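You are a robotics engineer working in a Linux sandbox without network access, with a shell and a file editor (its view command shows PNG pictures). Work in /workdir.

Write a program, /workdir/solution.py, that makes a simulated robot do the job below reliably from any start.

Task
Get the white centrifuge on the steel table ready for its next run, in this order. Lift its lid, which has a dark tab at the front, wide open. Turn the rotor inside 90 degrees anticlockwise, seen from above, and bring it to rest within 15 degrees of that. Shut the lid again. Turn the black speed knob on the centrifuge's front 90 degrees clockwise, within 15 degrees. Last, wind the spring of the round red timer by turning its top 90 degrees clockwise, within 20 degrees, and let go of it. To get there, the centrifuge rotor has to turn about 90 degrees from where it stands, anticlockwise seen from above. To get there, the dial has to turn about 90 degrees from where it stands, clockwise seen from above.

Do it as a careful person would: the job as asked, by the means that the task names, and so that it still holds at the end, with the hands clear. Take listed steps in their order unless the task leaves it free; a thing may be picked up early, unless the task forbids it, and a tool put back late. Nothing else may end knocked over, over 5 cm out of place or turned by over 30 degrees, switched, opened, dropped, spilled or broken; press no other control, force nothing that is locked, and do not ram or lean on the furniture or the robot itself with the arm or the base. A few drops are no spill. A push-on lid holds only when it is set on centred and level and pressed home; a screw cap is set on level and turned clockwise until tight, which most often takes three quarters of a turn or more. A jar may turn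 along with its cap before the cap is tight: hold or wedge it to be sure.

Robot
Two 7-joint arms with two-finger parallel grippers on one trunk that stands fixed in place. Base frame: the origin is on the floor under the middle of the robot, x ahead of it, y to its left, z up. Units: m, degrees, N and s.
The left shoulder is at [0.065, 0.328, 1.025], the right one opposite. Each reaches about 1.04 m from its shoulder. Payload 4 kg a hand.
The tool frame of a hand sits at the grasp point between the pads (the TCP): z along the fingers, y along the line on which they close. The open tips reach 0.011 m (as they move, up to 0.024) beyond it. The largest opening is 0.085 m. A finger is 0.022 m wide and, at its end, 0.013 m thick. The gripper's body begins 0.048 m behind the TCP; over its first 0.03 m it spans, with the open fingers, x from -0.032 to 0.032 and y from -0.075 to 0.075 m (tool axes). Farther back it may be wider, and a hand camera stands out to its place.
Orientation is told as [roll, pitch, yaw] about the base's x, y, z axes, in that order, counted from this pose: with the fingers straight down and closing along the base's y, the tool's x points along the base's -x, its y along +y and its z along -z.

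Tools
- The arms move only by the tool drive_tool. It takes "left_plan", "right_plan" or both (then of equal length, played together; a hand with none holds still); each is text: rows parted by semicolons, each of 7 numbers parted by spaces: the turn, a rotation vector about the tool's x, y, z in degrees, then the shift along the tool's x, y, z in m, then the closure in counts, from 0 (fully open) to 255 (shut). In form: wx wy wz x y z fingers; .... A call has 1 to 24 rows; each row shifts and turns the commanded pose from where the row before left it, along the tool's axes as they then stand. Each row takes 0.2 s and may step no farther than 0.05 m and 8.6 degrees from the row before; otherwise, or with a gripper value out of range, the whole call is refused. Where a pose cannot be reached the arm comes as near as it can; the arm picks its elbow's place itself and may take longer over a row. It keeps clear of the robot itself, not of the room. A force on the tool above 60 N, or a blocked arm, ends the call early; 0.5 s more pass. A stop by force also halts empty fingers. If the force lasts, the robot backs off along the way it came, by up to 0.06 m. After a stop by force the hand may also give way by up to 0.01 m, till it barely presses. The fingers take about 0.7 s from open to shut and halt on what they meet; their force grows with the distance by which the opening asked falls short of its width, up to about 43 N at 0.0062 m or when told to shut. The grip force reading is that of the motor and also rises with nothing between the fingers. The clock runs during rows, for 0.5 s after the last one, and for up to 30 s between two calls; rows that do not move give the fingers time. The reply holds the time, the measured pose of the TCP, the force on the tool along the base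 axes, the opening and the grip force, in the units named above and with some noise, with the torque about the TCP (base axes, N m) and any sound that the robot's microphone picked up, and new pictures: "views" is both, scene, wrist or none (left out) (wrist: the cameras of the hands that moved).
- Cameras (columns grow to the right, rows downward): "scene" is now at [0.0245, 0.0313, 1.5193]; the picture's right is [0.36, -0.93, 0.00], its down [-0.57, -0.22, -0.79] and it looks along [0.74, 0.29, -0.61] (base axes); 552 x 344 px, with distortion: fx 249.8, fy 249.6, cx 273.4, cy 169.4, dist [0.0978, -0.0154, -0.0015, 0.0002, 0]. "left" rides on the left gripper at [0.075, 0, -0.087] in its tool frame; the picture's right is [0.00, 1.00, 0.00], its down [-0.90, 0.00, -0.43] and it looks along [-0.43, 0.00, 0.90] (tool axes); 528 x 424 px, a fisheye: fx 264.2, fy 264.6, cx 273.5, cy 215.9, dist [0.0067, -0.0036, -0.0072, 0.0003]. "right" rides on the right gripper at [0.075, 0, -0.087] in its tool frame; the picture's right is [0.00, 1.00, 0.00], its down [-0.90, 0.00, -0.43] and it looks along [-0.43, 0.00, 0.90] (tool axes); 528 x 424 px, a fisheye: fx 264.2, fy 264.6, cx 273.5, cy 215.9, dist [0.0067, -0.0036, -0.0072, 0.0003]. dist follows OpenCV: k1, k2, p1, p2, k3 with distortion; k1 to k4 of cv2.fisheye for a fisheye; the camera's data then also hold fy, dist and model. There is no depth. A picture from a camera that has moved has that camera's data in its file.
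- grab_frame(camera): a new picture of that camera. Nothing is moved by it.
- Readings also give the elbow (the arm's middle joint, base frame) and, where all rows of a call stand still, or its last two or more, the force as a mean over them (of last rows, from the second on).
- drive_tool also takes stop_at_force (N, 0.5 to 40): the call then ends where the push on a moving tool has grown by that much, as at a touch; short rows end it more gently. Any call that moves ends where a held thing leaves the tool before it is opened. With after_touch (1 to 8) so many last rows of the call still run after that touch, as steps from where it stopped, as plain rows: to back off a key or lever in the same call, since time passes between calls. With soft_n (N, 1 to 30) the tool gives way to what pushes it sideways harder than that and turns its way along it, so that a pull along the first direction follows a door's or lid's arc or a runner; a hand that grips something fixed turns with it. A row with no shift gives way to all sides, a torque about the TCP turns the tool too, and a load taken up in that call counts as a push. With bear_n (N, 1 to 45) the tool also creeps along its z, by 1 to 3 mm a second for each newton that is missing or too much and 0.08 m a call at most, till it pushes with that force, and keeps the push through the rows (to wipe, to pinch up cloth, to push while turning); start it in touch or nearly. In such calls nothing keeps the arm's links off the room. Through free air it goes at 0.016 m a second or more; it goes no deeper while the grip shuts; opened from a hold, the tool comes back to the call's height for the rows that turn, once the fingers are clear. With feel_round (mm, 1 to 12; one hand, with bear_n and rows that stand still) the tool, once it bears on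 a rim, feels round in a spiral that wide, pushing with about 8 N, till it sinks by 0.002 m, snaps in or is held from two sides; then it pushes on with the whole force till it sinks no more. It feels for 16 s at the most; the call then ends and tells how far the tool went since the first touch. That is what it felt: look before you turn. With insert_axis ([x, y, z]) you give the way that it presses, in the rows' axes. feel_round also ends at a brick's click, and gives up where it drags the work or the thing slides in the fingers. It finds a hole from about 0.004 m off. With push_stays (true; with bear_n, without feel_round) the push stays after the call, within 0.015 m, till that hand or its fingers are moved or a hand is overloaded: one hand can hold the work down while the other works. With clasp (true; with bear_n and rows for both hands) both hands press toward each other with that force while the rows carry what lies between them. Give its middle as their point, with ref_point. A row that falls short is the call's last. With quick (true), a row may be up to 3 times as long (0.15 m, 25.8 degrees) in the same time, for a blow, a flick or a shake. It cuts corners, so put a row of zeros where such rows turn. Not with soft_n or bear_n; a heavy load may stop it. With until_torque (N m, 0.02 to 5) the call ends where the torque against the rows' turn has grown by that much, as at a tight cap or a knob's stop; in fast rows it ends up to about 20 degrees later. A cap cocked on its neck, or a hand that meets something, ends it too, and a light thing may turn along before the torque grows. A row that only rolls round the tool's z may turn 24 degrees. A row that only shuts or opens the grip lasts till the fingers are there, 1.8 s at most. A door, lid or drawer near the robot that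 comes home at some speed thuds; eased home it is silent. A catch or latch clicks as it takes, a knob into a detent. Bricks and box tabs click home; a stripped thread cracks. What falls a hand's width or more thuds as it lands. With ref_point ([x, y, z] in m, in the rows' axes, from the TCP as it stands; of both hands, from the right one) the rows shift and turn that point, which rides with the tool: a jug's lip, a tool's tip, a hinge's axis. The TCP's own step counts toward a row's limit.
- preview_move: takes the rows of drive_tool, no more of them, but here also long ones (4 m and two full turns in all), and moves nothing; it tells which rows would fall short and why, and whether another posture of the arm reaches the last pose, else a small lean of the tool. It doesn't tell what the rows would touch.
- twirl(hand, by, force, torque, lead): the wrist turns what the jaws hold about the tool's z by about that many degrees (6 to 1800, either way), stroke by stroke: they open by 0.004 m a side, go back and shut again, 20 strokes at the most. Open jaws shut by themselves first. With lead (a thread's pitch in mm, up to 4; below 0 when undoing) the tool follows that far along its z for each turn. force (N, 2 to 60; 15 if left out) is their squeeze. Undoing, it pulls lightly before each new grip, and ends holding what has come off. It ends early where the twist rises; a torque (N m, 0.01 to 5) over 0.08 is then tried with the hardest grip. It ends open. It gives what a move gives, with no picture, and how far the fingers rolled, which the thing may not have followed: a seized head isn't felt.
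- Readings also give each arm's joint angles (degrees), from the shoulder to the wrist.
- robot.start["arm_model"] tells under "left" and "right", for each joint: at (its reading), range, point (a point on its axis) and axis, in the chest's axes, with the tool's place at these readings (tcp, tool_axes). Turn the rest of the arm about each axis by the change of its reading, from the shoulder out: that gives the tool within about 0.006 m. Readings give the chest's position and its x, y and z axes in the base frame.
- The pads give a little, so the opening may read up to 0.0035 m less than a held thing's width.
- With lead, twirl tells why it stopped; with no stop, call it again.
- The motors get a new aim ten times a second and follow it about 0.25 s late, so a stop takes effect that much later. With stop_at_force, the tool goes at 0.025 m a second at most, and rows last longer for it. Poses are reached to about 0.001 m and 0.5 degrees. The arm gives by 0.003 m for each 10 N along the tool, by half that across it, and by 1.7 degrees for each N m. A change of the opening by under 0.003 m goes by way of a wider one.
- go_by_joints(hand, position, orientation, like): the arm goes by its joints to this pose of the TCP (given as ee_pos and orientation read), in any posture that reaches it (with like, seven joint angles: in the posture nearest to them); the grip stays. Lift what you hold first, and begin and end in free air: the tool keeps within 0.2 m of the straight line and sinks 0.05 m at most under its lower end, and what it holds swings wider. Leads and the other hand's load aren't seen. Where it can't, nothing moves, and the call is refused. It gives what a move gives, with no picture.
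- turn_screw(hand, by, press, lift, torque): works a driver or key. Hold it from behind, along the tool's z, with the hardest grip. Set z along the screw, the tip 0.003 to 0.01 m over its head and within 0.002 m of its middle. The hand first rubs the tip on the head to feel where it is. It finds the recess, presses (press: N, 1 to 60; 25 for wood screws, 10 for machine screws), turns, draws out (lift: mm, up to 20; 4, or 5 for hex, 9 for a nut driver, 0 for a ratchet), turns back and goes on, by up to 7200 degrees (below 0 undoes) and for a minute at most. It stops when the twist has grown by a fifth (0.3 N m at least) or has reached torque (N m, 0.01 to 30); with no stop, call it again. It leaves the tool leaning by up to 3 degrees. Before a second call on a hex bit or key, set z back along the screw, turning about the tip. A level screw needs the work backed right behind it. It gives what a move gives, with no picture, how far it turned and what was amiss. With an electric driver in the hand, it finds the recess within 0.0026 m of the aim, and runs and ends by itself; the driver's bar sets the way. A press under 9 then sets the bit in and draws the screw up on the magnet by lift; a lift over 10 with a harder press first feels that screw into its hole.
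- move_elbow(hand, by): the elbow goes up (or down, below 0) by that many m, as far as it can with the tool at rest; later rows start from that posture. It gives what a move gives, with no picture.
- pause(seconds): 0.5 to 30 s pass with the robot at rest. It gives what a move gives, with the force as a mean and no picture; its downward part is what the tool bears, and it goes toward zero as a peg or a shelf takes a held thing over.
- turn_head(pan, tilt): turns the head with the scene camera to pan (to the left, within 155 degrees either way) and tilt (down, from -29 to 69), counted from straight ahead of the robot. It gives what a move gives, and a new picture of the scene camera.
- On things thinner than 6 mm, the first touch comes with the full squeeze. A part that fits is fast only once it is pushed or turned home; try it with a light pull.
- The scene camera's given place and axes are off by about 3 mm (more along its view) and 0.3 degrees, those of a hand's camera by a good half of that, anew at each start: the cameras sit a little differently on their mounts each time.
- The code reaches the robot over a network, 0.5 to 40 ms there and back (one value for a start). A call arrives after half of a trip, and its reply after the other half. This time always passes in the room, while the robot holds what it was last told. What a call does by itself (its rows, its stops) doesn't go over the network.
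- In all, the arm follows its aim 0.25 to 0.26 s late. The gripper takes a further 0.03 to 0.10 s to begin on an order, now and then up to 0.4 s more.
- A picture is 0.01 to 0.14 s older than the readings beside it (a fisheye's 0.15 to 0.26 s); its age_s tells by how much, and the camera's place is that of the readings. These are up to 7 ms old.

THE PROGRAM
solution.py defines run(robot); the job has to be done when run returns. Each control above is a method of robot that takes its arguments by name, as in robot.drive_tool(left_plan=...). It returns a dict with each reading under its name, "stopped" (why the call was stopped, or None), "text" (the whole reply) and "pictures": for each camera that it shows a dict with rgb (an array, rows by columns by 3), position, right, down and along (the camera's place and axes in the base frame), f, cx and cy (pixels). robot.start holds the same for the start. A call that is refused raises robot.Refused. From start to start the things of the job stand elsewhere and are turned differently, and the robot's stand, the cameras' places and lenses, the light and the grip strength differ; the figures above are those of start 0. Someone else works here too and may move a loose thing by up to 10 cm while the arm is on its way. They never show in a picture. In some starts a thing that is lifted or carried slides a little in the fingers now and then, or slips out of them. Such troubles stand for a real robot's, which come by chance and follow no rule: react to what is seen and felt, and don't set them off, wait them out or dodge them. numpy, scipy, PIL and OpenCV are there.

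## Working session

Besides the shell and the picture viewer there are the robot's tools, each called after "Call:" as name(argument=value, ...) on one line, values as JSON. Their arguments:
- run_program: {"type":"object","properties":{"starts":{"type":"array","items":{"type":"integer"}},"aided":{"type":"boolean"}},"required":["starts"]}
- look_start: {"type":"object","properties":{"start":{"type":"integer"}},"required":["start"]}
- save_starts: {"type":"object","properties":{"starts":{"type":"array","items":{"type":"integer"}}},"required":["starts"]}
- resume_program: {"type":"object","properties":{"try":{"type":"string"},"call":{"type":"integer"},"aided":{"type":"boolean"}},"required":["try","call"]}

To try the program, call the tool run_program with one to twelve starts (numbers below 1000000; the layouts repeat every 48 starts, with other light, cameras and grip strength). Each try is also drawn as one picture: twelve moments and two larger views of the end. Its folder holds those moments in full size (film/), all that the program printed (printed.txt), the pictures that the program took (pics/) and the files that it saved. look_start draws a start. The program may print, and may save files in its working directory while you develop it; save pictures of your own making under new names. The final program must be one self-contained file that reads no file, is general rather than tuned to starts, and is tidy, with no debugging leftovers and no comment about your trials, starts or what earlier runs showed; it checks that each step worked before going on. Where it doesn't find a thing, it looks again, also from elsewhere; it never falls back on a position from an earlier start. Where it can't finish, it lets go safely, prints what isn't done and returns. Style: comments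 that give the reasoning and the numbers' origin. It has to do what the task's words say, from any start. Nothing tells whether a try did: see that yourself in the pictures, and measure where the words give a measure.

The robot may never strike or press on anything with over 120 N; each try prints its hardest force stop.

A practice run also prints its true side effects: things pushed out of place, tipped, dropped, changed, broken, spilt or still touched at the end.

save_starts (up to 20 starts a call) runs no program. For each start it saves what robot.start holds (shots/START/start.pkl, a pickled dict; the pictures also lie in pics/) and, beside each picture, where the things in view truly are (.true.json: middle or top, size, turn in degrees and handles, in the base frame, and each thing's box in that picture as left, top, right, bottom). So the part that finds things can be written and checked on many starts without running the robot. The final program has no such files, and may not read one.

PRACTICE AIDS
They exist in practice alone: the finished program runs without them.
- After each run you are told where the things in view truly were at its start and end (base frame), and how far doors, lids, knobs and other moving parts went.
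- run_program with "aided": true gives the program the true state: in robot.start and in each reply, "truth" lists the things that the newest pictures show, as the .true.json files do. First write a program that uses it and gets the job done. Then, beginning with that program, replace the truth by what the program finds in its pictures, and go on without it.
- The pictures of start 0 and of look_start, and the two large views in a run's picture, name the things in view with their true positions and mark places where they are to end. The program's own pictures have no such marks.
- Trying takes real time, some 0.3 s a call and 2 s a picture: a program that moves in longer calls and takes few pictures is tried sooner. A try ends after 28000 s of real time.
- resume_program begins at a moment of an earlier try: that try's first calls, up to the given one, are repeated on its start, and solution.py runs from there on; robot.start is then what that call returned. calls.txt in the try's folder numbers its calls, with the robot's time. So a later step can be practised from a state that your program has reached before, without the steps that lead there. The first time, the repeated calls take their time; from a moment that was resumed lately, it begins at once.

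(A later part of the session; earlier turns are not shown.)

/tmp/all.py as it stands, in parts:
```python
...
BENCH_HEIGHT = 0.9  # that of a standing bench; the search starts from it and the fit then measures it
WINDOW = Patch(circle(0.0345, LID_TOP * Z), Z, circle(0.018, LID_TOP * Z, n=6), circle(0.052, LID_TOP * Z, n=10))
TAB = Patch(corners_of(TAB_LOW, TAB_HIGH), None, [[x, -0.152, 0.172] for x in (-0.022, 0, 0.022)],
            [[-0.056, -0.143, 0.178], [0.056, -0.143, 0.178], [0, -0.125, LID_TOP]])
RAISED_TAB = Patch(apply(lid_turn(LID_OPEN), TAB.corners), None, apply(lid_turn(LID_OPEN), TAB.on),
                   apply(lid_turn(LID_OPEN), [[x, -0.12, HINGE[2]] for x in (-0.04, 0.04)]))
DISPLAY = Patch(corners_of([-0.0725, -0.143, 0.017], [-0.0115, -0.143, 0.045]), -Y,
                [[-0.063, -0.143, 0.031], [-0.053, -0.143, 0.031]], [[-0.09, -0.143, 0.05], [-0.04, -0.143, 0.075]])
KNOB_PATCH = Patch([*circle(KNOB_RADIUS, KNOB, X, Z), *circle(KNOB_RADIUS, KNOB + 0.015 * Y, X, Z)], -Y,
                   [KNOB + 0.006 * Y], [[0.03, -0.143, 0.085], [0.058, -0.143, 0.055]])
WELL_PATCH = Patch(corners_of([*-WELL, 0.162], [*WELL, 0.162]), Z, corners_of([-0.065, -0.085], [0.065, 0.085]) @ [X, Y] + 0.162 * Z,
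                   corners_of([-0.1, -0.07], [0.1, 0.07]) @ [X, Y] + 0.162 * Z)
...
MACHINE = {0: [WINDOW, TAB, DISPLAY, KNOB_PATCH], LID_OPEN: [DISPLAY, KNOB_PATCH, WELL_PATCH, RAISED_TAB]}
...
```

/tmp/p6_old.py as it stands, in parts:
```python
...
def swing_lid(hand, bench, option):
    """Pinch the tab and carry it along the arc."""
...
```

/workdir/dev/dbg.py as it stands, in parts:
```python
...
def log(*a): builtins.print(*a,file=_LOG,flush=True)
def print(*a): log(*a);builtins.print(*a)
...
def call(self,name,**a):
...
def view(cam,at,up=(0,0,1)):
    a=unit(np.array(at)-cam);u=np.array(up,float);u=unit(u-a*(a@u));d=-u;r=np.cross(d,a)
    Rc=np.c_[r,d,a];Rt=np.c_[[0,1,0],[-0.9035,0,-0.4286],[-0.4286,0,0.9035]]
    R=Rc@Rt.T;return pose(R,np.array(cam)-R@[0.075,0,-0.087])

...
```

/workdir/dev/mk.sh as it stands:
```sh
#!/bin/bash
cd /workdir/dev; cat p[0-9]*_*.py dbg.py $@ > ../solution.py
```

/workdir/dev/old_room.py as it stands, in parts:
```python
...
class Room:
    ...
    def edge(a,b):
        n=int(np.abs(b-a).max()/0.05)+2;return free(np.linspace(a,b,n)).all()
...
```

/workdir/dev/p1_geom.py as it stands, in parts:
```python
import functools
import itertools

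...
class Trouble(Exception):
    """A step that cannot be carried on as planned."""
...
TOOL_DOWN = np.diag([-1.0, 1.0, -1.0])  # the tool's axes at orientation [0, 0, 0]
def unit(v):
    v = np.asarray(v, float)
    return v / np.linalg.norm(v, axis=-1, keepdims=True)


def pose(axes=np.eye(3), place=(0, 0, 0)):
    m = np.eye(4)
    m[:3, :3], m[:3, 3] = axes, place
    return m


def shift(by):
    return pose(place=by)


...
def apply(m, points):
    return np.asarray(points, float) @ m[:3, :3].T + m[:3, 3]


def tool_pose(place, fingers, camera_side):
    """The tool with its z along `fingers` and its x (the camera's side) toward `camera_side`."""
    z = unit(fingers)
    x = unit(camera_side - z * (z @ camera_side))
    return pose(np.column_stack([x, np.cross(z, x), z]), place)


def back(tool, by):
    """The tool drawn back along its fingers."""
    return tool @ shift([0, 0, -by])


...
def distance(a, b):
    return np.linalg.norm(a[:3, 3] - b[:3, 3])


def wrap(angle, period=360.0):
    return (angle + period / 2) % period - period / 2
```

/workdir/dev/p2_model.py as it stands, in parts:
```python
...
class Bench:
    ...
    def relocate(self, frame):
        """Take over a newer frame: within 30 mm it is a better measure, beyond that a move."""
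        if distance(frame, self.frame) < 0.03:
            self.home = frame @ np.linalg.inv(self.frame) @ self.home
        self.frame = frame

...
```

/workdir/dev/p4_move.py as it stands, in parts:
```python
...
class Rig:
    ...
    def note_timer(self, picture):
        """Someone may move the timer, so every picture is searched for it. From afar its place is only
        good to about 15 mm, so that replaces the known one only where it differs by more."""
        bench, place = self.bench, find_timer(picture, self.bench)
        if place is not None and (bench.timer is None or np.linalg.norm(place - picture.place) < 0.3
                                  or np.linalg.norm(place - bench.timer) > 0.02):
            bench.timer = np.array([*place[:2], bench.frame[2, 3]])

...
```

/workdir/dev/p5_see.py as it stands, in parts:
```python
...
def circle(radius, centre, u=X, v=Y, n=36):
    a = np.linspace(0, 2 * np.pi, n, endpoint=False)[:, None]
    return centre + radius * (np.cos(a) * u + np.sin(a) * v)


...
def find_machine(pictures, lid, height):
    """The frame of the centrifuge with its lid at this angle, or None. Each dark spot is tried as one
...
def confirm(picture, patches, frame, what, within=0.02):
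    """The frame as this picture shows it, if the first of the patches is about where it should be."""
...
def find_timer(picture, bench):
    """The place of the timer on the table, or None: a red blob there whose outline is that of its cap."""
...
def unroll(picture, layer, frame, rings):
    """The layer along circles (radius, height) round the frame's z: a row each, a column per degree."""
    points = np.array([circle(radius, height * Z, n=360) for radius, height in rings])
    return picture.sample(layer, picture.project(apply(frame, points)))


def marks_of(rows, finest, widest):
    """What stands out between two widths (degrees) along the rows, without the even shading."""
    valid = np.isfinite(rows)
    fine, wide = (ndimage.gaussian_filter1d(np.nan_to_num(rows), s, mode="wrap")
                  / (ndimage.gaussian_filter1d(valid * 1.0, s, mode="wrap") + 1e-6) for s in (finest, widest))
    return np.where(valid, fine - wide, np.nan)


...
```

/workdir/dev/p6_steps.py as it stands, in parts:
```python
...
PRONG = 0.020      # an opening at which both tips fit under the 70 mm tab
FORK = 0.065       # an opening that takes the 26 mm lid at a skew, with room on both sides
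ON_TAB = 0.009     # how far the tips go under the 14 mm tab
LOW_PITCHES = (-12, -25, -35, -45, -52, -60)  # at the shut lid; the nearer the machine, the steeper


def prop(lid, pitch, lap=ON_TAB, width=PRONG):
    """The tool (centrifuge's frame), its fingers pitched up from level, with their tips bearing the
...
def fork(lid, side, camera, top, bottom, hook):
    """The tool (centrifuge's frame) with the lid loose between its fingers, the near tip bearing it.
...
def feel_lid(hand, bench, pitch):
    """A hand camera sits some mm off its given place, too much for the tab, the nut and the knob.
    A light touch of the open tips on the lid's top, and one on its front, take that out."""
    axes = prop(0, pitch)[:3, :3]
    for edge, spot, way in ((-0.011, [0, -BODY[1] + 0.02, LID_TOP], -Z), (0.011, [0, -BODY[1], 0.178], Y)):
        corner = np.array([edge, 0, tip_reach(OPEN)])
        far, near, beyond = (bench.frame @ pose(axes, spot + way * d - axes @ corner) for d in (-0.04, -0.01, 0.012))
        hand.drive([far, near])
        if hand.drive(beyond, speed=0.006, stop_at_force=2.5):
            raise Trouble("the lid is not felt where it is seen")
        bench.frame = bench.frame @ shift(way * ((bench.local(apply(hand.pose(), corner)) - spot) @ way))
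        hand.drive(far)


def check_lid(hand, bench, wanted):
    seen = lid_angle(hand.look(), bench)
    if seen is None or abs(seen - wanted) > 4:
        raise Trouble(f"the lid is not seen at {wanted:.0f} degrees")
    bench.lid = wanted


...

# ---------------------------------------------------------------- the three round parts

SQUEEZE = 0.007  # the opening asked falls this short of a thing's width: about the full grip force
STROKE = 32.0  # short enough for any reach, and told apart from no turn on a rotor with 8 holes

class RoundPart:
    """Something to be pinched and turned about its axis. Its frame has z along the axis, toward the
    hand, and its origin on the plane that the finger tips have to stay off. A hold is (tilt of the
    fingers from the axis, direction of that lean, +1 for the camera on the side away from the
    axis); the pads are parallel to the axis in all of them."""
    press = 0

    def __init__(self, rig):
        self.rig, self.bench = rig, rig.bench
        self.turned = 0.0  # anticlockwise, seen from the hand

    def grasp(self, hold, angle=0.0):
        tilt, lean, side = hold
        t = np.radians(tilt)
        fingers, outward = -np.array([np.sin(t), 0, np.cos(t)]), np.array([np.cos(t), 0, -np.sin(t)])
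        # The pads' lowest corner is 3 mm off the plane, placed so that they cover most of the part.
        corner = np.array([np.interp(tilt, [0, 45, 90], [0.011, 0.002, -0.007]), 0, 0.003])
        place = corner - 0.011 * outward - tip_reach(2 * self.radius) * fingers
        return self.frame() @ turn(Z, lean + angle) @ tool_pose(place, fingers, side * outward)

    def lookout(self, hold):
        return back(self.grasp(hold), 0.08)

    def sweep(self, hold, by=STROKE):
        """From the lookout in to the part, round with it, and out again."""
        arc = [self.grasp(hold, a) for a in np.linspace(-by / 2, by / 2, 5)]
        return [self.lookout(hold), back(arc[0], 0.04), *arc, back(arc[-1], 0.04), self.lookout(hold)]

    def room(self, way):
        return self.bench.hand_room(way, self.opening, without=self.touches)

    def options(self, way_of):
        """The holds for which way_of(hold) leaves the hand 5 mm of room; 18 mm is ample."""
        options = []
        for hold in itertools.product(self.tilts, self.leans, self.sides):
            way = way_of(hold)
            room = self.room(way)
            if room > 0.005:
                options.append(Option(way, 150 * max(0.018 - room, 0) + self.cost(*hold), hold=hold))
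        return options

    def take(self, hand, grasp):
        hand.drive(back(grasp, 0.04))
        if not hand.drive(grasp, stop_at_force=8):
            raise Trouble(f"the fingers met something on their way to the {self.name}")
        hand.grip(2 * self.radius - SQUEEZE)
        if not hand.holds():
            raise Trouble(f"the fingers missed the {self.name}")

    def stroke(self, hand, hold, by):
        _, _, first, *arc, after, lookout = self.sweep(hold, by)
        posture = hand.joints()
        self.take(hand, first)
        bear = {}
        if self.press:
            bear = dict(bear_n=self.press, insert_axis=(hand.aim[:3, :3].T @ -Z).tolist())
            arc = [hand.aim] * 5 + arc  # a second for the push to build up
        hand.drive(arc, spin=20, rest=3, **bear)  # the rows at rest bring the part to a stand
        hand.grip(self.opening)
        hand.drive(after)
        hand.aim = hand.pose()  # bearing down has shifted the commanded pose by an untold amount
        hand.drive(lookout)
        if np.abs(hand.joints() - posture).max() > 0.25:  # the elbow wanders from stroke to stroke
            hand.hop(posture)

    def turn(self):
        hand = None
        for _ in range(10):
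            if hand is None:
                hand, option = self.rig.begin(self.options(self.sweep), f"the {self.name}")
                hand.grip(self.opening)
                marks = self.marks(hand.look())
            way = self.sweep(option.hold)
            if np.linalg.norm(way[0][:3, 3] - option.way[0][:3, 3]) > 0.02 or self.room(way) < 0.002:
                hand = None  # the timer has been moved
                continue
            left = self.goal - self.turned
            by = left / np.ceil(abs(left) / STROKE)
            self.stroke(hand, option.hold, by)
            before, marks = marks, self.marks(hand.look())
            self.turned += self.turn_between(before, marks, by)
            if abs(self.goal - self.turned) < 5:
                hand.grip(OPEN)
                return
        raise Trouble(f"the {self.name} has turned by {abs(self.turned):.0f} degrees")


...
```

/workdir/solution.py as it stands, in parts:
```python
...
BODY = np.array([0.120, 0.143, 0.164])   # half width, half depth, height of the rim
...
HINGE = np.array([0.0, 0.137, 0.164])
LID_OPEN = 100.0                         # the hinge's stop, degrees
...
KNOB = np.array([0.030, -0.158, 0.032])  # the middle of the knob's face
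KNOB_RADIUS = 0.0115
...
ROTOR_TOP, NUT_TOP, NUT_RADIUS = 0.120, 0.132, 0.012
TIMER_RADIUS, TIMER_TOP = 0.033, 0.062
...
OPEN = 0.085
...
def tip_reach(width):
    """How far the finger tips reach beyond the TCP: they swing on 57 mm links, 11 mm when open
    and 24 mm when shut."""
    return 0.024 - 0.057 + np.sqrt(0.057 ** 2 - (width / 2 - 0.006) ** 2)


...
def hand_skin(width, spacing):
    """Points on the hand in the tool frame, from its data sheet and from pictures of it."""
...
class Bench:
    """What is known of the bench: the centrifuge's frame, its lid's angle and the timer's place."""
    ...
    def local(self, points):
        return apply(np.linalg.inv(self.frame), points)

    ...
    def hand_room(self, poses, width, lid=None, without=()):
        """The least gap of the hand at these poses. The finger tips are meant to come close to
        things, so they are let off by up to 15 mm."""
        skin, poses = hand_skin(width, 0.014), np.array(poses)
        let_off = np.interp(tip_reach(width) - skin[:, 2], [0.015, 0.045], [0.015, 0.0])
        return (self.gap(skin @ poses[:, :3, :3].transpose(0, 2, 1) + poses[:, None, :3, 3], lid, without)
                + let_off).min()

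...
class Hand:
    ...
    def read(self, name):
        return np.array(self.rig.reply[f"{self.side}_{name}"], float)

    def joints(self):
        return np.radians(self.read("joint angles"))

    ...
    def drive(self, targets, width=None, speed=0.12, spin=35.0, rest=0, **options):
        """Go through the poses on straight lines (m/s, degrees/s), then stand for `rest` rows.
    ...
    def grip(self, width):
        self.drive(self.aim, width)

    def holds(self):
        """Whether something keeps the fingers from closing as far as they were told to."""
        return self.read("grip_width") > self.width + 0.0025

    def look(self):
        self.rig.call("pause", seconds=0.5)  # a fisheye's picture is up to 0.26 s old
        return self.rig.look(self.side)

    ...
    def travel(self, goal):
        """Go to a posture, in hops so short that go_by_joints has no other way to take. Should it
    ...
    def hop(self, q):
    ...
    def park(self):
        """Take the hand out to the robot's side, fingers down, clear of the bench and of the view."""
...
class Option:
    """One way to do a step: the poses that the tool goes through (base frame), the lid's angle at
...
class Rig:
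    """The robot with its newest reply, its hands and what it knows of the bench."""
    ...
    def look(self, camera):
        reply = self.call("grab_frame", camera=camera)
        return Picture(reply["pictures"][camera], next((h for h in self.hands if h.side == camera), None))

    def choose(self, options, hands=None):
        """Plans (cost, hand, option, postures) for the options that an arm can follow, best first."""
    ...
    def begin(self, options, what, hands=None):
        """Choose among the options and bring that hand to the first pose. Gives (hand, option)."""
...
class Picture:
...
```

```bash
cd /workdir/dev; python3 - <<'EOF'
s=open('p6_steps.py').read()
a=s.index("def check_lid(");b=s.index("# ---------------------------------------------------------------- the three round parts")
s=s[:a]+'''def swing_lid(hand, arc, speed):
    """Take the lid along the arc. It would slam if it were left half way, so a swing that is stopped
    is undone before the fingers leave."""
    if not hand.drive(arc[0], stop_at_force=10):
        raise Trouble("the fingers met something on their way to the lid")
    try:
        hand.drive(arc, speed=speed, spin=25)
    except Trouble:
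        reached = int(np.argmin([distance(m, hand.aim) for m in arc]))
        hand.drive(arc[reached::-1], speed=0.03)
        raise


def open_lid(rig):
    bench, options = rig.bench, []
    if bench.lid == LID_OPEN:
        return
    lids = np.linspace(-1, LID_OPEN - 1.5, 21)  # from 5 mm under the tab to 7 mm short of the stop
    for low, high in itertools.product((-12, -25, -35, -45, -52, -60), (-30, -15, 0, 15)):
        pitches = np.linspace(low, high, len(lids))
        # Once the fingers are steep enough to act as a ramp, their tips slide in under the lid itself.
        arc = [prop(lid, pitch, np.interp(lid + pitch, [60, 85], [ON_TAB, 0.024])) for lid, pitch in zip(lids, pitches)]
        poses = [back(prop(0, low, 0), 0.09), *arc, back(arc[-1], 0.09)]
        options.append(Option([bench.frame @ m for m in poses], 0.02 * abs(low + 25) + 0.01 * abs(high + 15),
                              [0, *lids, LID_OPEN], arc=arc, pitch=low))
    hand, option = rig.begin(options, "the lid's tab")
    hand.grip(OPEN)
    frame = find_machine([hand.look()], 0, bench.frame[2, 3])
    if frame is None or distance(frame, bench.frame) > 0.03:
        raise Trouble("the centrifuge is not where it was seen")
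    bench.relocate(frame)
    feel_lid(hand, bench, option.pitch)
    arc = [bench.frame @ m for m in option.arc]
    hand.drive(back(arc[0], 0.035), PRONG, rest=2)
    swing_lid(hand, arc, 0.09)
    bench.lid = LID_OPEN  # past the upright, it leans back to its stop
    hand.drive(hand.aim, rest=2)
    hand.drive(back(hand.aim, 0.09))
    hand.grip(OPEN)
    confirm(hand.look(), [RAISED_TAB], bench.frame, "the open lid's tab", 0.012)


def shut_lid(rig):
    bench, options = rig.bench, []
    if bench.lid == 0:
        return
    tops = [(56, -12), (56, 3), (56, 15), (72, -12), (72, 3)]
    bottoms = [(0, -12), (0, -30), (0, -45), (0, -58), (20, -12), (20, -30), (20, -45), (35, -10), (35, -25)]
    for side, camera, top, bottom, hook in itertools.product((-1, 1), (-1, 1), tops, bottoms, (0.03, 0.13, 0.19)):
        first = LID_OPEN - np.degrees(0.009 / (HINGE[1] + BODY[1] - hook))  # the near tip 9 mm off the lid
        lids = [first, 90, 81, 73, 67, 62, 56, 50, 44, 38, 33, 28, 21, 14, 8, 2.5, -1.5]
        arc = [bench.frame @ fork(lid, side, camera, top, bottom, hook) for lid in lids]
        options.append(Option([back(arc[0], 0.09), *arc, back(arc[-1], 0.09)], 0.01 * abs(bottom[1] + 20) + 3 * hook,
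                              [LID_OPEN, *lids[:-1], 0, 0], arc=arc))
    hand, option = rig.begin(options, "the lid's edge")
    hand.grip(FORK)
    hand.drive(back(option.arc[0], 0.04))
    swing_lid(hand, option.arc[:-1], 0.07)
    hand.drive(option.arc[-1], speed=0.008)  # eased home
    bench.lid = 0
    hand.drive(option.way[-1])
    hand.grip(OPEN)
    confirm(hand.look(), [TAB, WINDOW, DISPLAY, KNOB_PATCH], bench.frame, "the shut lid's tab", 0.01)


'''+s[b:]
s=s.replace('''LOW_PITCHES = (-12, -25, -35, -45, -52, -60)  # at the shut lid; the nearer the machine, the steeper
''','')
s=s.replace('''        bench.frame = bench.frame @ shift(way * ((bench.local(apply(hand.pose(), corner)) - spot) @ way))
''','''        bench.relocate(bench.frame @ shift(way * ((bench.local(apply(hand.pose(), corner)) - spot) @ way)))
''')
a=s.index("class RoundPart:")
s=s[:a]+'''class RoundPart:
    """Something to be pinched and turned about its axis, stroke by stroke, with a look after each.
    Its frame has z along the axis, toward the hand, and its origin on the plane that the finger tips
    have to stay off. A hold is (tilt of the fingers from the axis, direction of that lean, +1 or -1
    for the camera toward that plane or toward the axis); the pads are parallel to the axis in all."""
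    press = 0

    def __init__(self, rig):
        self.rig, self.bench = rig, rig.bench
        self.turned = 0.0   # anticlockwise, seen from the hand
        self.rolled = 0.0   # what the hand has done since the last look
        self.last = None    # the marks at that look

    def grasp(self, hold, angle=0.0):
        tilt, lean, side = hold
        t = np.radians(tilt)
        fingers, outward = -np.array([np.sin(t), 0, np.cos(t)]), np.array([np.cos(t), 0, -np.sin(t)])
        # The pads' lowest corner is 3 mm off the plane, placed so that they cover most of the part.
        corner = np.array([np.interp(tilt, [0, 45, 90], [0.011, 0.002, -0.007]), 0, 0.003])
        place = corner - 0.011 * outward - tip_reach(2 * self.radius) * fingers
        return self.frame() @ turn(Z, lean + angle) @ tool_pose(place, fingers, side * outward)

    def lookout(self, hold):
        return back(self.grasp(hold), 0.08)

    def sweep(self, hold, by=STROKE):
        """From the lookout in to the part, round with it, and out again."""
        arc = [self.grasp(hold, a) for a in np.linspace(-by / 2, by / 2, 5)]
        return [self.lookout(hold), back(arc[0], 0.04), *arc, back(arc[-1], 0.04), self.lookout(hold)]

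    def room(self, way):
        return self.bench.hand_room(way, self.opening, without=self.touches)

    def options(self, way_of):
        """The holds for which way_of(hold) leaves the hand 5 mm of room; 18 mm is ample."""
        options = []
        for hold in itertools.product(self.tilts, self.leans, self.sides):
            way = way_of(hold)
            room = self.room(way)
            if room > 0.005:
                options.append(Option(way, 150 * max(0.018 - room, 0) + self.cost(*hold), hold=hold))
        return options

    def cost(self, tilt, lean, side):
        return 0.02 * tilt

    def approach(self, way_of, ready=None):
        """Have a hand at the lookout, with a fresh look that leaves its way as planned. `ready` is the
        (hand, option) that is there already."""
        for _ in range(4):
            hand, option = ready or self.rig.begin(self.options(way_of), f"the {self.name}")
            if hand.width != self.opening:
                hand.grip(self.opening)
            marks = self.marks(hand.look())
            if self.rolled:
                self.turned += self.followed(marks)
            self.last, self.rolled = marks, 0.0
            way = way_of(option.hold)
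            if distance(way[0], option.way[0]) < 0.025 and self.room(way) > 0.002:
                return hand, option
            ready = None
        raise Trouble(f"the way to the {self.name} keeps changing")

    def followed(self, marks):
        return turn_between(self.last, marks, self.rolled)

    def take(self, hand, grasp):
        hand.drive(back(grasp, 0.04))
        if not hand.drive(grasp, stop_at_force=8):
            raise Trouble(f"the fingers met something on their way to the {self.name}")
        hand.grip(2 * self.radius - SQUEEZE)
        if not hand.holds():
            raise Trouble(f"the fingers missed the {self.name}")

    def leave(self, hand, lookout):
        hand.grip(self.opening)
        hand.drive(back(hand.aim, 0.04))
        hand.aim = hand.pose()  # bearing down shifts the commanded pose by an untold amount
        hand.drive(lookout)

    def stroke(self, hand, hold, by):
        _, _, *arc, _, lookout = self.sweep(hold, by)
        posture, gripped = hand.joints(), None
        try:
            self.take(hand, arc[0])
            gripped, bear = hand.pose(), {}
            if self.press:
                bear = dict(bear_n=self.press, insert_axis=(hand.aim[:3, :3].T @ -Z).tolist())
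                arc = arc[:1] * 4 + arc  # a second for the push to build up
            hand.drive(arc, spin=20, rest=3, **bear)  # the rows at rest bring the part to a stand
        finally:
            if gripped is not None:
                roll = Rotation.from_matrix(hand.pose()[:3, :3] @ gripped[:3, :3].T).as_rotvec(degrees=True)
                self.rolled = roll @ self.frame()[:3, 2]
            self.leave(hand, lookout)
        if np.abs(hand.joints() - posture).max() > 0.25:  # the elbow wanders from stroke to stroke
            hand.hop(posture)

    def turn(self):
        ready = None
        for _ in range(7):
            ready = hand, option = self.approach(self.sweep, ready)
            left = self.goal - self.turned
            if abs(left) < 5:
                return
            self.stroke(hand, option.hold, left / np.ceil(abs(left) / STROKE))
        raise Trouble(f"the {self.name} slips")

    def see_machine(self, picture, patches):
        """The machine's frame as this picture shows it. Within the camera's own error, the frame that
        was felt stays the better one to move by."""
        seen = confirm(picture, patches, self.bench.frame, f"the {self.name}")
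        if distance(seen, self.bench.frame) > 0.007:
            self.bench.relocate(seen)
        return seen


class Rotor(RoundPart):
    """Turned by the nut on its hub; its tube holes show how far."""
    name, goal, radius, opening, touches = "rotor", 90.0, NUT_RADIUS, 0.045, ("nut",)
    tilts, leans, sides = (0, 12, 22, 30, 36), range(0, 360, 20), (1, -1)

    def frame(self):
        return self.bench.frame @ shift([0, 0, ROTOR_TOP])

    def marks(self, picture):
        holes = [(radius, 0.112) for radius in np.arange(0.046, 0.056, 0.002)]
        return marks_of(unroll(picture, picture.dark, self.see_machine(picture, [WELL_PATCH]), holes), 2.5, 9)


class Knob(RoundPart):
    """It sits too low for a level hand, so the fingers come from above. Its white pointer shows how
    far it has turned."""
    name, goal, radius, opening, touches = "speed knob", -90.0, KNOB_RADIUS, 0.040, ("knob",)
    tilts, leans, sides = (40, 47, 53, 58, 62, 65), range(-32, 33, 8), (-1,)
    axes = np.column_stack([Z, -X, -Y])

    def frame(self):
        return self.bench.frame @ pose(self.axes, [KNOB[0], -BODY[1], KNOB[2]])

    def marks(self, picture):
        face = self.see_machine(picture, [KNOB_PATCH, DISPLAY]) @ pose(self.axes, KNOB)
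        return marks_of(unroll(picture, picture.dark, face, [(0.005, 0), (0.006, 0), (0.007, 0)]), 4, 40)


class Timer(RoundPart):
    """It stands loose, and its own weight does not keep its base from turning along with the top;
    pressed on the table with 10 N it stays. It runs back as it ticks, hence 2 degrees to spare.
    The scale under its cap shows how far it has turned, to a camera that is low enough."""
    name, goal, radius, opening, touches = "timer", -92.0, 0.031, OPEN, ("timer",)
    tilts, leans, sides = (0, 15, 30, 38, 45, 55), range(0, 360, 20), (1, -1)
    press = 10

    def frame(self):
        return shift(self.bench.timer + [0, 0, 0.038])

    def lookout(self, hold):
        """High enough to clear the timer, wherever it may be put meanwhile."""
        tool = back(self.grasp(hold), 0.07)
        lowest = apply(tool, hand_skin(OPEN, 0.03))[:, 2].min() - self.bench.timer[2]
        return shift(Z * max(TIMER_TOP + 0.03 - lowest, 0)) @ tool

    def cost(self, tilt, lean, side):
        return 0.05 * abs(tilt - 42) + 2 * (side < 0)

    def marks(self, picture):
        place = find_timer(picture, self.bench)
        if place is None:
            self.bench.timer = None
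            raise Trouble("the timer is not seen where it should be")
        facing = circle(1, 0, n=360) @ unit((picture.place - place) * [1, 1, 0]) > 0.55
        scale = unroll(picture, picture.dark, shift(place), [(self.radius, z) for z in np.arange(0.040, 0.048, 0.002)])
        pointer = unroll(picture, picture.red, shift(place), [(self.radius, z) for z in (0.024, 0.026, 0.028)])
        pointer = marks_of(np.where(facing, pointer, np.nan), 1, 10).mean(axis=0)
        return marks_of(np.where(facing, scale, np.nan), 2.5, 14), pointer

    def followed(self, marks):
        """The top's turn, less that of the base where its red pointer is in view."""
        top = turn_between(self.last[0], marks[0], self.rolled)
        before, after = np.nan_to_num([self.last[1], marks[1]])
        if min(before.max(), after.max()) > 0.04:
            return top - wrap(np.argmax(after) - np.argmax(before))
        return top

    def slide(self, place):
        """Slide it over the table; it is never lifted, so it cannot fall."""
        def way_of(hold):
            there, grasp = shift(place - self.bench.timer), self.grasp(hold)
            return [self.lookout(hold), back(grasp, 0.04), grasp, there @ grasp, there @ back(grasp, 0.04),
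                    there @ self.lookout(hold)]

        hand, option = self.approach(way_of)
        _, _, grasp, end, _, lookout = way_of(option.hold)
        try:
            self.take(hand, grasp)
            hand.drive(end, speed=0.04)
        finally:
            self.leave(hand, lookout)
        self.marks(hand.look())
        if np.linalg.norm(self.bench.timer - place) > 0.02:
            raise Trouble("the timer has not gone where it was slid")
'''
open('p6_steps.py','w').write(s)
EOF
cat > p7_job.py <<'EOF'


# ---------------------------------------------------------------- looking round

def aim_head(rig, point):
    to = point - rig.robot.start["pictures"]["scene"]["position"]
    rig.call("turn_head", pan=float(np.degrees(np.arctan2(to[1], to[0]))),
             tilt=float(np.clip(np.degrees(np.arctan2(-to[2], np.hypot(*to[:2]))), 0, 65)))


def look_all(rig):
    return [rig.hands[0].look(), rig.look("right"), rig.look("scene")]


def first_views(rig):
    """Ever wider looks, by moves that are safe before anything is known: the hands only go up."""
    yield [Picture(rig, camera, data) for camera, data in rig.robot.start["pictures"].items()]
    raised = [shift(0.14 * Z) @ hand.aim for hand in rig.hands]
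    for pan in (None, 0, 45, -45):
        for hand, tool in zip(rig.hands, raised):
            # Tipped forward, a hand's camera sees the bench over its fingers.
            place = tool[:3, 3]
            with contextlib.suppress(Trouble):
                hand.drive([shift(0.14 * Z) @ hand.aim] * (pan is None)
                           + [turn(Z, 0.6 * (pan or 0), place) @ turn(Y, -30, place) @ tool])
        if pan is not None:
            rig.call("turn_head", pan=pan, tilt=35)
        yield look_all(rig)


def later_views(rig):
    aim_head(rig, apply(rig.bench.frame, [0.1, 0, 0.15]))
    yield look_all(rig)
    for hand in rig.hands:
        hand.park()
    yield look_all(rig)


def find_bench(rig):
    for pictures in first_views(rig):
        for height in BENCH_HEIGHT + np.array([0, -0.03, 0.03]):
            frame = find_machine(pictures, 0, height)
            if frame is not None:
                rig.bench = Bench(frame)
                for picture in pictures:
                    rig.note_timer(picture)
                return
    raise Trouble("the centrifuge is not to be seen")


def take_stock(rig):
    """After trouble: see where the centrifuge is, and whether its lid is up or down."""
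    bench = rig.bench
    for pictures in later_views(rig):
        for lid in MACHINE:
            frame = find_machine(pictures, lid, bench.frame[2, 3])
            if frame is not None:
                bench.lid = lid
                if distance(frame, bench.frame) > 0.02:
                    bench.relocate(frame)
                return
    raise Trouble("the centrifuge is not to be seen")


def locate_timer(rig):
    """With the head if that will do; else a hand looks down beside, before and behind the machine."""
    bench = rig.bench
    if bench.timer is not None:
        return
    for _ in later_views(rig):
        if bench.timer is not None:
            return
    for spot in ([0.28, 0.05], [0.3, -0.22], [-0.05, -0.24], [-0.2, 0.05], [0.6, -0.24]):
        views = [bench.frame @ shift([*spot, 0]) @ turn(Z, lean) @ turn(Y, tilt) @ back(pose(TOOL_DOWN), 0.28)
                 for lean in range(0, 360, 30) for tilt in (0, 20, 35)]
        with contextlib.suppress(Trouble):
            options = [Option([view], 0) for view in views if bench.hand_room([view], OPEN) > 0.05]
            rig.begin(options, "a view of the table")[0].look()
        if bench.timer is not None:
            return
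    raise Trouble("the timer is not to be seen")


# ---------------------------------------------------------------- the job

class Job:
    """The steps in their order. Each can be taken up again where trouble has cut it short."""

    def __init__(self, rig):
        self.rig, self.bench = rig, rig.bench
        self.rotor, self.knob, self.timer = Rotor(rig), Knob(rig), Timer(rig)
        self.timer_home = None  # where the timer belongs, while it is slid aside
        self.steps = [lambda: open_lid(rig), self.turn_rotor, lambda: shut_lid(rig), self.turn_knob, self.wind_timer]

    def turn_rotor(self):
        open_lid(self.rig)
        self.rotor.turn()

    def clear_knob(self):
        """If the timer leaves no hand room at the knob, slide it to the nearest place where it does."""
        bench, knob, place = self.bench, self.knob, self.bench.timer
        if place is None or self.rig.choose(knob.options(knob.sweep)):
            return
        aside = None
        try:
            bench.timer = None
            for _, _, option, _ in self.rig.choose(knob.options(knob.sweep))[:1]:
                way = knob.sweep(option.hold)
                enough = min(knob.room(way) - 0.001, 0.015)
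                for far in (0.04, 0.06, 0.08, 0.10, 0.13):
                    for bench.timer in circle(far, place, *bench.frame[:3, :2].T, n=12):
                        # In front of the machine, 25 mm from it, and 10 mm inside the table's edge.
                        if aside is None and -0.257 < bench.local(bench.timer)[1] < -0.2 and knob.room(way) > enough:
                            aside = bench.timer
        finally:
            bench.timer = place
        if aside is None:
            raise Trouble("no arm has room at the speed knob")
        if self.timer_home is None:
            self.timer_home = place
        self.timer.slide(aside)

    def turn_knob(self):
        self.clear_knob()
        self.knob.turn()

    def wind_timer(self):
        locate_timer(self.rig)
        if self.timer_home is not None:
            self.timer.slide(self.timer_home)
            self.timer_home = None
        self.timer.turn()


def let_go(rig):
    """Open any hand that holds something, and draw back one that is close to anything."""
    for hand in rig.hands:
        with contextlib.suppress(Trouble, rig.robot.Refused):
            hand.aim = hand.pose()
            if hand.holds():
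                hand.grip(min(float(hand.read("grip_width")) + 0.02, OPEN))
            if rig.bench.hand_room([hand.aim], hand.width) < 0.025:
                hand.drive(back(hand.aim, 0.06), speed=0.05)


def go_home(rig):
    for hand in rig.hands:
        with contextlib.suppress(Trouble, rig.robot.Refused):
            if rig.bench.hand_room([hand.pose()], hand.width) < 0.12:
                hand.travel(hand.home)


STEPS = ["opening the lid", "turning the rotor", "shutting the lid", "turning the speed knob", "winding the timer"]


def run(robot):
    warnings.filterwarnings("ignore", "Gimbal lock")  # level fingers: any of the equal angles will do
    rig, done = Rig(robot), 0
    try:
        find_bench(rig)
        job = Job(rig)
        for name, step in zip(STEPS, job.steps):
            for tries_left in (3, 2, 1, 0):
                try:
                    step()
                    break
                except (Trouble, robot.Refused) as trouble:
                    print(f"While {name}: {trouble}")
                    let_go(rig)
                    if not tries_left:
                        raise
                    take_stock(rig)
            done += 1
        print(f"Done: rotor {job.rotor.turned:.0f} degrees anticlockwise, speed knob {-job.knob.turned:.0f} and "
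              f"timer {-job.timer.turned:.0f} degrees clockwise, lid shut.")
    except (Trouble, robot.Refused) as trouble:
        print(f"Given up ({trouble}). Not done: {', '.join(STEPS[done:])}.")
    if rig.bench is not None:
        go_home(rig)
EOF
sed -i 's/^import functools$/import contextlib\nimport functools/; s/^import itertools$/import itertools\nimport warnings/' p1_geom.py
cat >> dbg.py <<'EOF'
_tb=turn_between
def turn_between(a,b,rolled):
    r=_tb(a,b,rolled)
    def lk(k):
        x=np.roll(a,k,axis=1);m=np.isfinite(x+b);return x[m]@b[m]/(np.linalg.norm(x[m])*np.linalg.norm(b[m])+1e-9)
    A=np.arange(round(min(rolled,0))-5,round(max(rolled,0))+6);S=np.array([lk(k) for k in A]);far=np.abs(A-rolled)>12
    log('TURN rolled %.1f -> %.1f; best %d %.2f, far %.2f'%(rolled,r,A[S.argmax()],S.max(),S[far].max() if far.any() else 0));return r
_tf=Timer.followed
def _f2(s,m):
    r=_tf(s,m);log('TURN timer %.1f pointer %.3f %.3f'%(r,np.nanmax(s.last[1]),np.nanmax(m[1])));return r
Timer.followed=_f2
_rel=Bench.relocate
def _r2(s,f):
    D=np.linalg.inv(s.frame)@f;log('RELOC',(D[:3,3]*1e3).round(1),'%.2f'%np.degrees(np.arctan2(D[1,0],D[0,0])),'->',f[:3,3],'%.2f'%np.degrees(np.arctan2(f[1,0],f[0,0])));_rel(s,f)
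Bench.relocate=_r2
EOF
./mk.sh; python3 -c "import ast;ast.parse(open('/workdir/solution.py').read())"; python3 -m pyflakes ../solution.py 2>/dev/null | head
```

```text
(no output)
```

Call:
run_program(starts=[1,7,4], aided=true)

```text
start 1: the program ran to its end; ended at 263 s after 161 calls; force stops 0; side effects: none; picture: runs/027_start1/film.png
truly, at the start (base frame, m): centrifuge lid middle [0.707, 0.141, 1.076], turned to -0.0 degrees (shut 0.0, open 100.0); centrifuge speed knob middle [0.623, 0.015, 0.932], turned to 0.0 degrees (shut 0.0, open 270.0); dial middle [0.789, -0.175, 0.948], turned to 0.0 degrees (shut 0.0, open 355.0); centrifuge middle [0.709, 0.143, 0.98], turned -45.0 degrees
truly, at the end (base frame, m): centrifuge lid middle [0.707, 0.141, 1.076], turned to -0.0 degrees (shut 0.0, open 100.0); centrifuge speed knob middle [0.623, 0.015, 0.932], turned to 81.3 degrees (shut 0.0, open 270.0); dial middle [0.792, -0.177, 0.948], turned to 85.8 degrees (shut 0.0, open 355.0)
truly, parts that move: centrifuge lid turns from 0 (shut) to 100 (open) degrees: -0 at the start, -0 to 100 on the way, -0 at the end; centrifuge speed knob turns from 0 (shut) to 270 (open) degrees: 0 at the start, 0 to 81.3 on the way, 81.3 at the end; dial turns from 0 (shut) to 355 (open) degrees: 0 at the start, 0 to 87.9 on the way, 85.8 at the end; centrifuge power button slides from 0 (shut) to 2 (open) mm: -0 at the start, -0 to -0 on the way, -0 at the end; centrifuge rotor turns from 0 (shut) to 180 (open) degrees: 0 at the start, 0 to 86.8 on the way, 86.8 at the end; lab balance side door slides from 0 (shut) to 108 (open) mm: 0 at the start, 0 to 0 on the way, 0 at the end; lab balance tare button slides from 0 (shut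) to 2 (open) mm: -0 at the start, -0 to -0 on the way, -0 at the end
Done: rotor 88 degrees anticlockwise, speed knob 87 and timer 90 degrees clockwise, lid shut.

start 7: the program ran to its end; ended at 259 s after 165 calls; force stops 0; side effects: none; picture: runs/027_start7/film.png
truly, at the start (base frame, m): centrifuge lid middle [0.599, -0.4, 1.076], turned to -0.0 degrees (shut 0.0, open 100.0); centrifuge speed knob middle [0.451, -0.43, 0.932], turned to 0.0 degrees (shut 0.0, open 270.0); dial middle [0.579, -0.656, 0.948], turned to 0.0 degrees (shut 0.0, open 355.0); centrifuge power button middle [0.457, -0.484, 0.926], slid to -0.0 (shut 0.0, open 0.002); centrifuge middle [0.602, -0.4, 0.98], turned -90.0 degrees; lab timer middle [0.579, -0.656, 0.917], turned 55.0 degrees
truly, at the end (base frame, m): centrifuge lid middle [0.599, -0.4, 1.076], turned to -0.0 degrees (shut 0.0, open 100.0); centrifuge speed knob middle [0.451, -0.43, 0.932], turned to 79.8 degrees (shut 0.0, open 270.0); dial middle [0.58, -0.655, 0.948], turned to 88.8 degrees (shut 0.0, open 355.0); centrifuge power button middle [0.457, -0.484, 0.926], slid to -0.0 (shut 0.0, open 0.002); centrifuge middle [0.602, -0.4, 0.98], turned -90.0 degrees; lab timer middle [0.58, -0.655, 0.917], turned 56.0 degrees
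truly, parts that move: centrifuge lid turns from 0 (shut) to 100 (open) degrees: -0 at the start, -0 to 100 on the way, -0 at the end; centrifuge speed knob turns from 0 (shut) to 270 (open) degrees: 0 at the start, 0 to 79.8 on the way, 79.8 at the end; dial turns from 0 (shut) to 355 (open) degrees: 0 at the start, 0 to 91.1 on the way, 88.8 at the end; centrifuge power button slides from 0 (shut) to 2 (open) mm: -0 at the start, -0 to -0 on the way, -0 at the end; centrifuge rotor turns from 0 (shut) to 180 (open) degrees: -0 at the start, -0.1 to 91 on the way, 91 at the end; lab balance side door slides from 0 (shut) to 108 (open) mm: 0 at the start, 0 to 0 on the way, 0 at the end
While shutting the lid: stopped in row 2 (right hand): the held thing left the tool; the commanded pose is now the measured one
Done: rotor 91 degrees anticlockwise, speed knob 93 and timer 92 degrees clockwise, lid shut.

start 4: the program ran to its end; ended at 284 s after 185 calls; force stops 0; side effects: none; picture: runs/027_start4/film.png
truly, at the start (base frame, m): centrifuge lid middle [0.549, -0.35, 1.076], turned to -0.0 degrees (shut 0.0, open 100.0); centrifuge speed knob middle [0.401, -0.38, 0.932], turned to 0.0 degrees (shut 0.0, open 270.0); dial middle [0.338, -0.32, 0.948], turned to 0.0 degrees (shut 0.0, open 355.0); lab timer middle [0.338, -0.32, 0.917], turned -69.0 degrees; centrifuge power button middle [0.407, -0.434, 0.926], slid to -0.0 (shut 0.0, open 0.002); centrifuge middle [0.552, -0.35, 0.98], turned -90.0 degrees
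truly, at the end (base frame, m): centrifuge lid middle [0.549, -0.35, 1.076], turned to -0.0 degrees (shut 0.0, open 100.0); centrifuge speed knob middle [0.401, -0.38, 0.932], turned to 90.5 degrees (shut 0.0, open 270.0); dial middle [0.345, -0.326, 0.948], turned to 85.8 degrees (shut 0.0, open 355.0); centrifuge power button middle [0.407, -0.434, 0.926], slid to -0.0 (shut 0.0, open 0.002); lab timer middle [0.345, -0.326, 0.917], turned -71.0 degrees
truly, parts that move: centrifuge lid turns from 0 (shut) to 100 (open) degrees: -0 at the start, -0 to 100 on the way, -0 at the end; centrifuge speed knob turns from 0 (shut) to 270 (open) degrees: 0 at the start, 0 to 90.5 on the way, 90.5 at the end; dial turns from 0 (shut) to 355 (open) degrees: 0 at the start, 0 to 86.9 on the way, 85.8 at the end; centrifuge power button slides from 0 (shut) to 2 (open) mm: -0 at the start, -0 to -0 on the way, -0 at the end; centrifuge rotor turns from 0 (shut) to 180 (open) degrees: 0 at the start, -0.3 to 89.5 on the way, 89.5 at the end
Done: rotor 90 degrees anticlockwise, speed knob 93 and timer 91 degrees clockwise, lid shut.
```

```bash
cd /workdir/runs; for s in 1 7 4; do echo == $s; grep -h -E 'thud|click|PLAN|TURN|RELOC|REFUSED|While|fall short' 027_start$s/log.txt | cut -c1-130; done; n=$(grep -n 'PLAN the speed' 027_start7/log.txt | cut -d: -f1); sed -n "$n,$((n+34))p" 027_start7/log.txt | grep -v pause | sed -e "s/'//g" -e 's/\[[-0-9, ]*\] *{/{/; s/lid: -\?0.0, //; s/dial.*//' | cut -c1-140
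```

```text
== 1
PLAN park right
PLAN the lid's tab left [array([-0.  ,  0.91, -0.42]), array([-0.,  1., -0.])] 24 options 2.3s cost 0.1
RELOC [-1.6 -4.3  2.6] 0.08 -> [0.7061 0.1433 0.9026] -44.79
RELOC [-0.   0.  -2.6] 0.00 -> [0.7061 0.1433 0.9   ] -44.79
RELOC [0.  1.2 0. ] 0.00 -> [0.707  0.1442 0.9   ] -44.79
PLAN the rotor left (22, 180, 1) 136 options 0.3s cost 0.4
TURN rolled 30.1 -> 33.0; best 33 0.70, far -0.07
TURN rolled 28.5 -> 29.0; best 29 0.72, far -0.06
TURN rolled 28.2 -> 26.0; best 26 0.77, far -0.04
PLAN the lid's edge left [array([ 0.93,  0.3 , -0.21]), array([ 0.3 ,  0.81, -0.5 ])] 540 options 2.6s cost 0.2
PLAN the speed knob left (47, 8, -1) 38 options 1.8s cost 0.9
TURN rolled -30.0 -> -35.0; best -35 0.94, far -0.02
TURN rolled -27.6 -> -31.0; best -31 0.99, far 0.41
TURN rolled -23.6 -> -21.0; best -21 0.99, far 0.75
PLAN park left
PLAN the timer right (45, 220, 1) 168 options 1.0s cost 0.2
TURN rolled -30.8 -> -31.0; best -31 0.81, far 0.08
TURN timer -31.0 pointer 0.181 0.174
TURN rolled -30.6 -> -32.0; best -32 0.88, far -0.02
TURN timer -31.0 pointer 0.174 0.175
TURN rolled -29.8 -> -30.0; best -30 0.76, far 0.03
TURN timer -28.0 pointer 0.175 0.170
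== 7
PLAN the lid's tab right [array([ 0.  ,  0.5 , -0.87]), array([ 0.  ,  0.97, -0.26])] 24 options 2.1s cost 0.7
RELOC [1.7 0.9 1.9] 0.44 -> [ 0.6026 -0.401   0.9026] -89.90
RELOC [ 0.  -0.  -2.7] 0.00 -> [ 0.6026 -0.401   0.8999] -89.90
RELOC [ 0.  -0.9  0. ] 0.00 -> [ 0.6017 -0.401   0.8999] -89.90
PLAN the rotor right (12, 200, 1) 136 options 1.1s cost 0.2
TURN rolled 29.9 -> 28.0; best 28 0.81, far -0.11
TURN rolled 31.3 -> 31.0; best 31 0.77, far -0.07
TURN rolled 31.1 -> 32.0; best 32 0.71, far -0.08
REFUSED go_by_joints it found no way there; nothing moved
PLAN the lid's edge right [array([0.8 , 0.54, 0.26]), array([-0.  ,  0.53, -0.85])] 540 options 2.3s cost 0.5
While shutting the lid: stopped in row 2 (right hand): the held thing left the tool; the commanded pose is now the measured one
PLAN the speed knob right (58, -16, -1) 38 options 1.3s cost 1.2
TURN rolled -30.0 -> -35.0; best -35 0.72, far -0.23
TURN rolled -27.6 -> -33.0; best -33 0.92, far 0.01
TURN rolled -21.7 -> -25.0; best -25 0.99, far 0.50
PLAN the timer right (45, 200, 1) 128 options 0.2s cost 0.2
TURN rolled -30.2 -> -30.0; best -30 0.89, far -0.05
TURN timer -30.0 pointer 0.002 0.002
TURN rolled -31.0 -> -30.0; best -30 0.95, far -0.05
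TURN timer -30.0 pointer 0.002 0.003
TURN rolled -31.9 -> -32.0; best -32 0.94, far -0.01
TURN timer -32.0 pointer 0.003 0.002
== 4
PLAN the lid's tab right [array([ 0.  ,  0.5 , -0.87]), array([-0.  ,  0.97, -0.26])] 24 options 1.5s cost 0.7
RELOC [-0.2  1.3  0.5] -0.33 -> [ 0.554  -0.35    0.8992] -90.02
RELOC [0.  0.  0.7] -0.00 -> [ 0.554  -0.35    0.8999] -90.02
RELOC [-0.  -2.1  0. ] -0.00 -> [ 0.5519 -0.35    0.8999] -90.02
PLAN the rotor right (12, 200, -1) 136 options 1.6s cost 0.2
TURN rolled 30.0 -> 29.0; best 29 0.84, far -0.05
TURN rolled 30.8 -> 31.0; best 31 0.83, far -0.02
TURN rolled 29.9 -> 30.0; best 30 0.84, far 0.05
PLAN the lid's edge right [array([0.83, 0.56, 0.05]), array([ 0.  ,  0.53, -0.85])] 540 options 3.2s cost 0.5
PLAN park right
PLAN the timer left (38, 140, 1) 61 options 0.6s cost 0.2
PLAN park right
PLAN park right
PLAN the speed knob left (58, 24, -1) 38 options 0.8s cost 2.4
TURN rolled -30.2 -> -35.0; best -35 0.94, far 0.05
TURN rolled -27.3 -> -29.0; best -29 0.99, far 0.49
TURN rolled -26.3 -> -29.0; best -29 0.92, far 0.42
PLAN park right
PLAN the timer left (38, 140, 1) 61 options 0.4s cost 0.2
PLAN park right
PLAN the timer left (45, 140, 1) 43 options 0.5s cost 0.4
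TURN rolled -30.5 -> -31.0; best -31 0.90, far 0.02
TURN timer -31.0 pointer 0.014 0.039
TURN rolled -30.4 -> -29.0; best -29 0.85, far 0.06
TURN timer -29.0 pointer 0.039 0.044
TURN rolled -31.8 -> -30.0; best -30 0.90, far 0.05
TURN timer -31.0 pointer 0.044 0.073
PLAN the speed knob right (58, -16, -1) 38 options 1.3s cost 1.2
#92 dr r t156 [  51.9 -210.7  110.6] F [ 1.1  1.4 -0.6] M [ 0.01 -0.03  0.04] w40.1 g0 {knob: 0.0, 
#94 snap right {knob: 0.0, 
#95 dr r t158 [  30.9 -188.8   79.6] F [-0.1 -0.6  0.1] M [ 0.01 -0.05  0.  ] w40.1 g0 {knob: 0.0, 
#96 dr r t160 [  30.7 -168.4   46.4] F [-0.1 -0.6  0.8] M [-0.02  0.03  0.02] w40.1 g0 {knob: 0.0, 
#97 dr r t162 [  29.  -168.5   46.4] F [-2.8 -0.6 -0.4] M [0.04 0.04 0.18] w23.2 g32 {knob: 0.2, 
#98 dr r t165 [  36.4 -168.4   44.5] F [-2.4 -1.6  1.9] M [0.08 0.04 0.16] w23.2 g32 {knob: 30.1, 
#99 dr r t166 [  37.5 -167.8   43.3] F [ 0.6 -0.6  0.1] M [-0.01  0.    0.01] w40.2 g0 {knob: 30.2, 
#100 dr r t167 [  56.6 -189.8   73. ] F [-0.6  0.5 -0.1] M [-0.04 -0.03  0.  ] w40.2 g0 {knob: 30.2, 
#101 dr r t168 [  50.3 -209.5  109.5] F [-0.1  0.5  0.7] M [0.01 0.05 0.05] w40.2 g0 {knob: 30.2, 
#103 snap right {knob: 30.2, 
TURN rolled -30.0 -> -35.0; best -35 0.72, far -0.23
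#104 dr r t170 [  30.8 -187.7   79. ] F [ 0.1 -0.3  0.4] M [ 0.02 -0.02 -0.01] w40.2 g0 {knob: 30.2, 
#105 dr r t172 [  29.3 -166.2   44.7] F [-0.8  1.  -0.8] M [-0.01 -0.03 -0.03] w40.2 g0 {knob: 30.2, 
#106 dr r t174 [  29.2 -166.5   44.5] F [-0.  -0.8 -0.3] M [0.04 0.05 0.05] w23.6 g36 {knob: 30.3, 
#107 dr r t177 [  35.1 -166.5   43. ] F [ 0.8  2.8 -0.5] M [-0.06  0.    0.  ] w23.6 g35 {knob: 58.1, 
#108 dr r t178 [  35.4 -167.8   43.7] F [-0.2 -0.2  0.3] M [0.02 0.02 0.01] w40.0 g0 {knob: 58.2, 
#109 dr r t179 [  53.2 -188.9   73.2] F [-0.2 -0.4 -0.1] M [0.02 0.02 0.02] w40.0 g0 {knob: 58.2, 
#110 dr r t180 [  50.1 -210.1  110.9] F [-0.1 -0.2  0.6] M [ 0.01 -0.03 -0.01] w40.0 g0 {knob: 58.2, 
#112 snap right {knob: 58.2, 
TURN rolled -27.6 -> -33.0; best -33 0.92, far 0.01
#113 dr r t182 [  33.2 -189.2   79.1] F [-1.1 -0.2  0.1] M [ 0.    0.01 -0.03] w40.0 g0 {knob: 58.2, 
#114 dr r t184 [  30.4 -168.3   44.6] F [-0.4 -0.4  0.6] M [-0.01  0.   -0.02] w40.0 g0 {knob: 58.2, 
#115 dr r t186 [  29.9 -168.3   44.4] F [-3.  -0.6  0.4] M [ 0.05  0.04 -0.03] w23.1 g31 {knob: 57.7, 
#116 dr r t189 [  34.5 -168.4   43.4] F [-0.5 -1.9 -0.4] M [-0.04 -0.01  0.22] w23.1 g31 {knob: 79.7, 
#117 dr r t190 [  35.1 -167.3   44.4] F [ 1.  -0.1  0.4] M [-0.02  0.   -0.04] w40.2 g0 {knob: 79.8, 
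#118 dr r t190 [  50.3 -189.4   75.1] F [1.  0.4 0.6] M [-0.01  0.03 -0.01] w40.2 g0 {knob: 79.8, 
#119 dr r t191 [  51.5 -210.4  111.1] F [ 0.2 -0.1 -0.1] M [-0.01 -0.03  0.01] w40.2 g0 {knob: 79.8, 
#121 snap right {knob: 79.8, 
TURN rolled -21.7 -> -25.0; best -25 0.99, far 0.50
#122 go r t195 [ 168.8 -187.8  122.3] F [0.4 0.5 0.5] M [-0.02 -0.01 -0.02] w40.2 g0 [-62, 8, -8, 114, 140, -50, 74] dq0 {knob: 79.8, 
```

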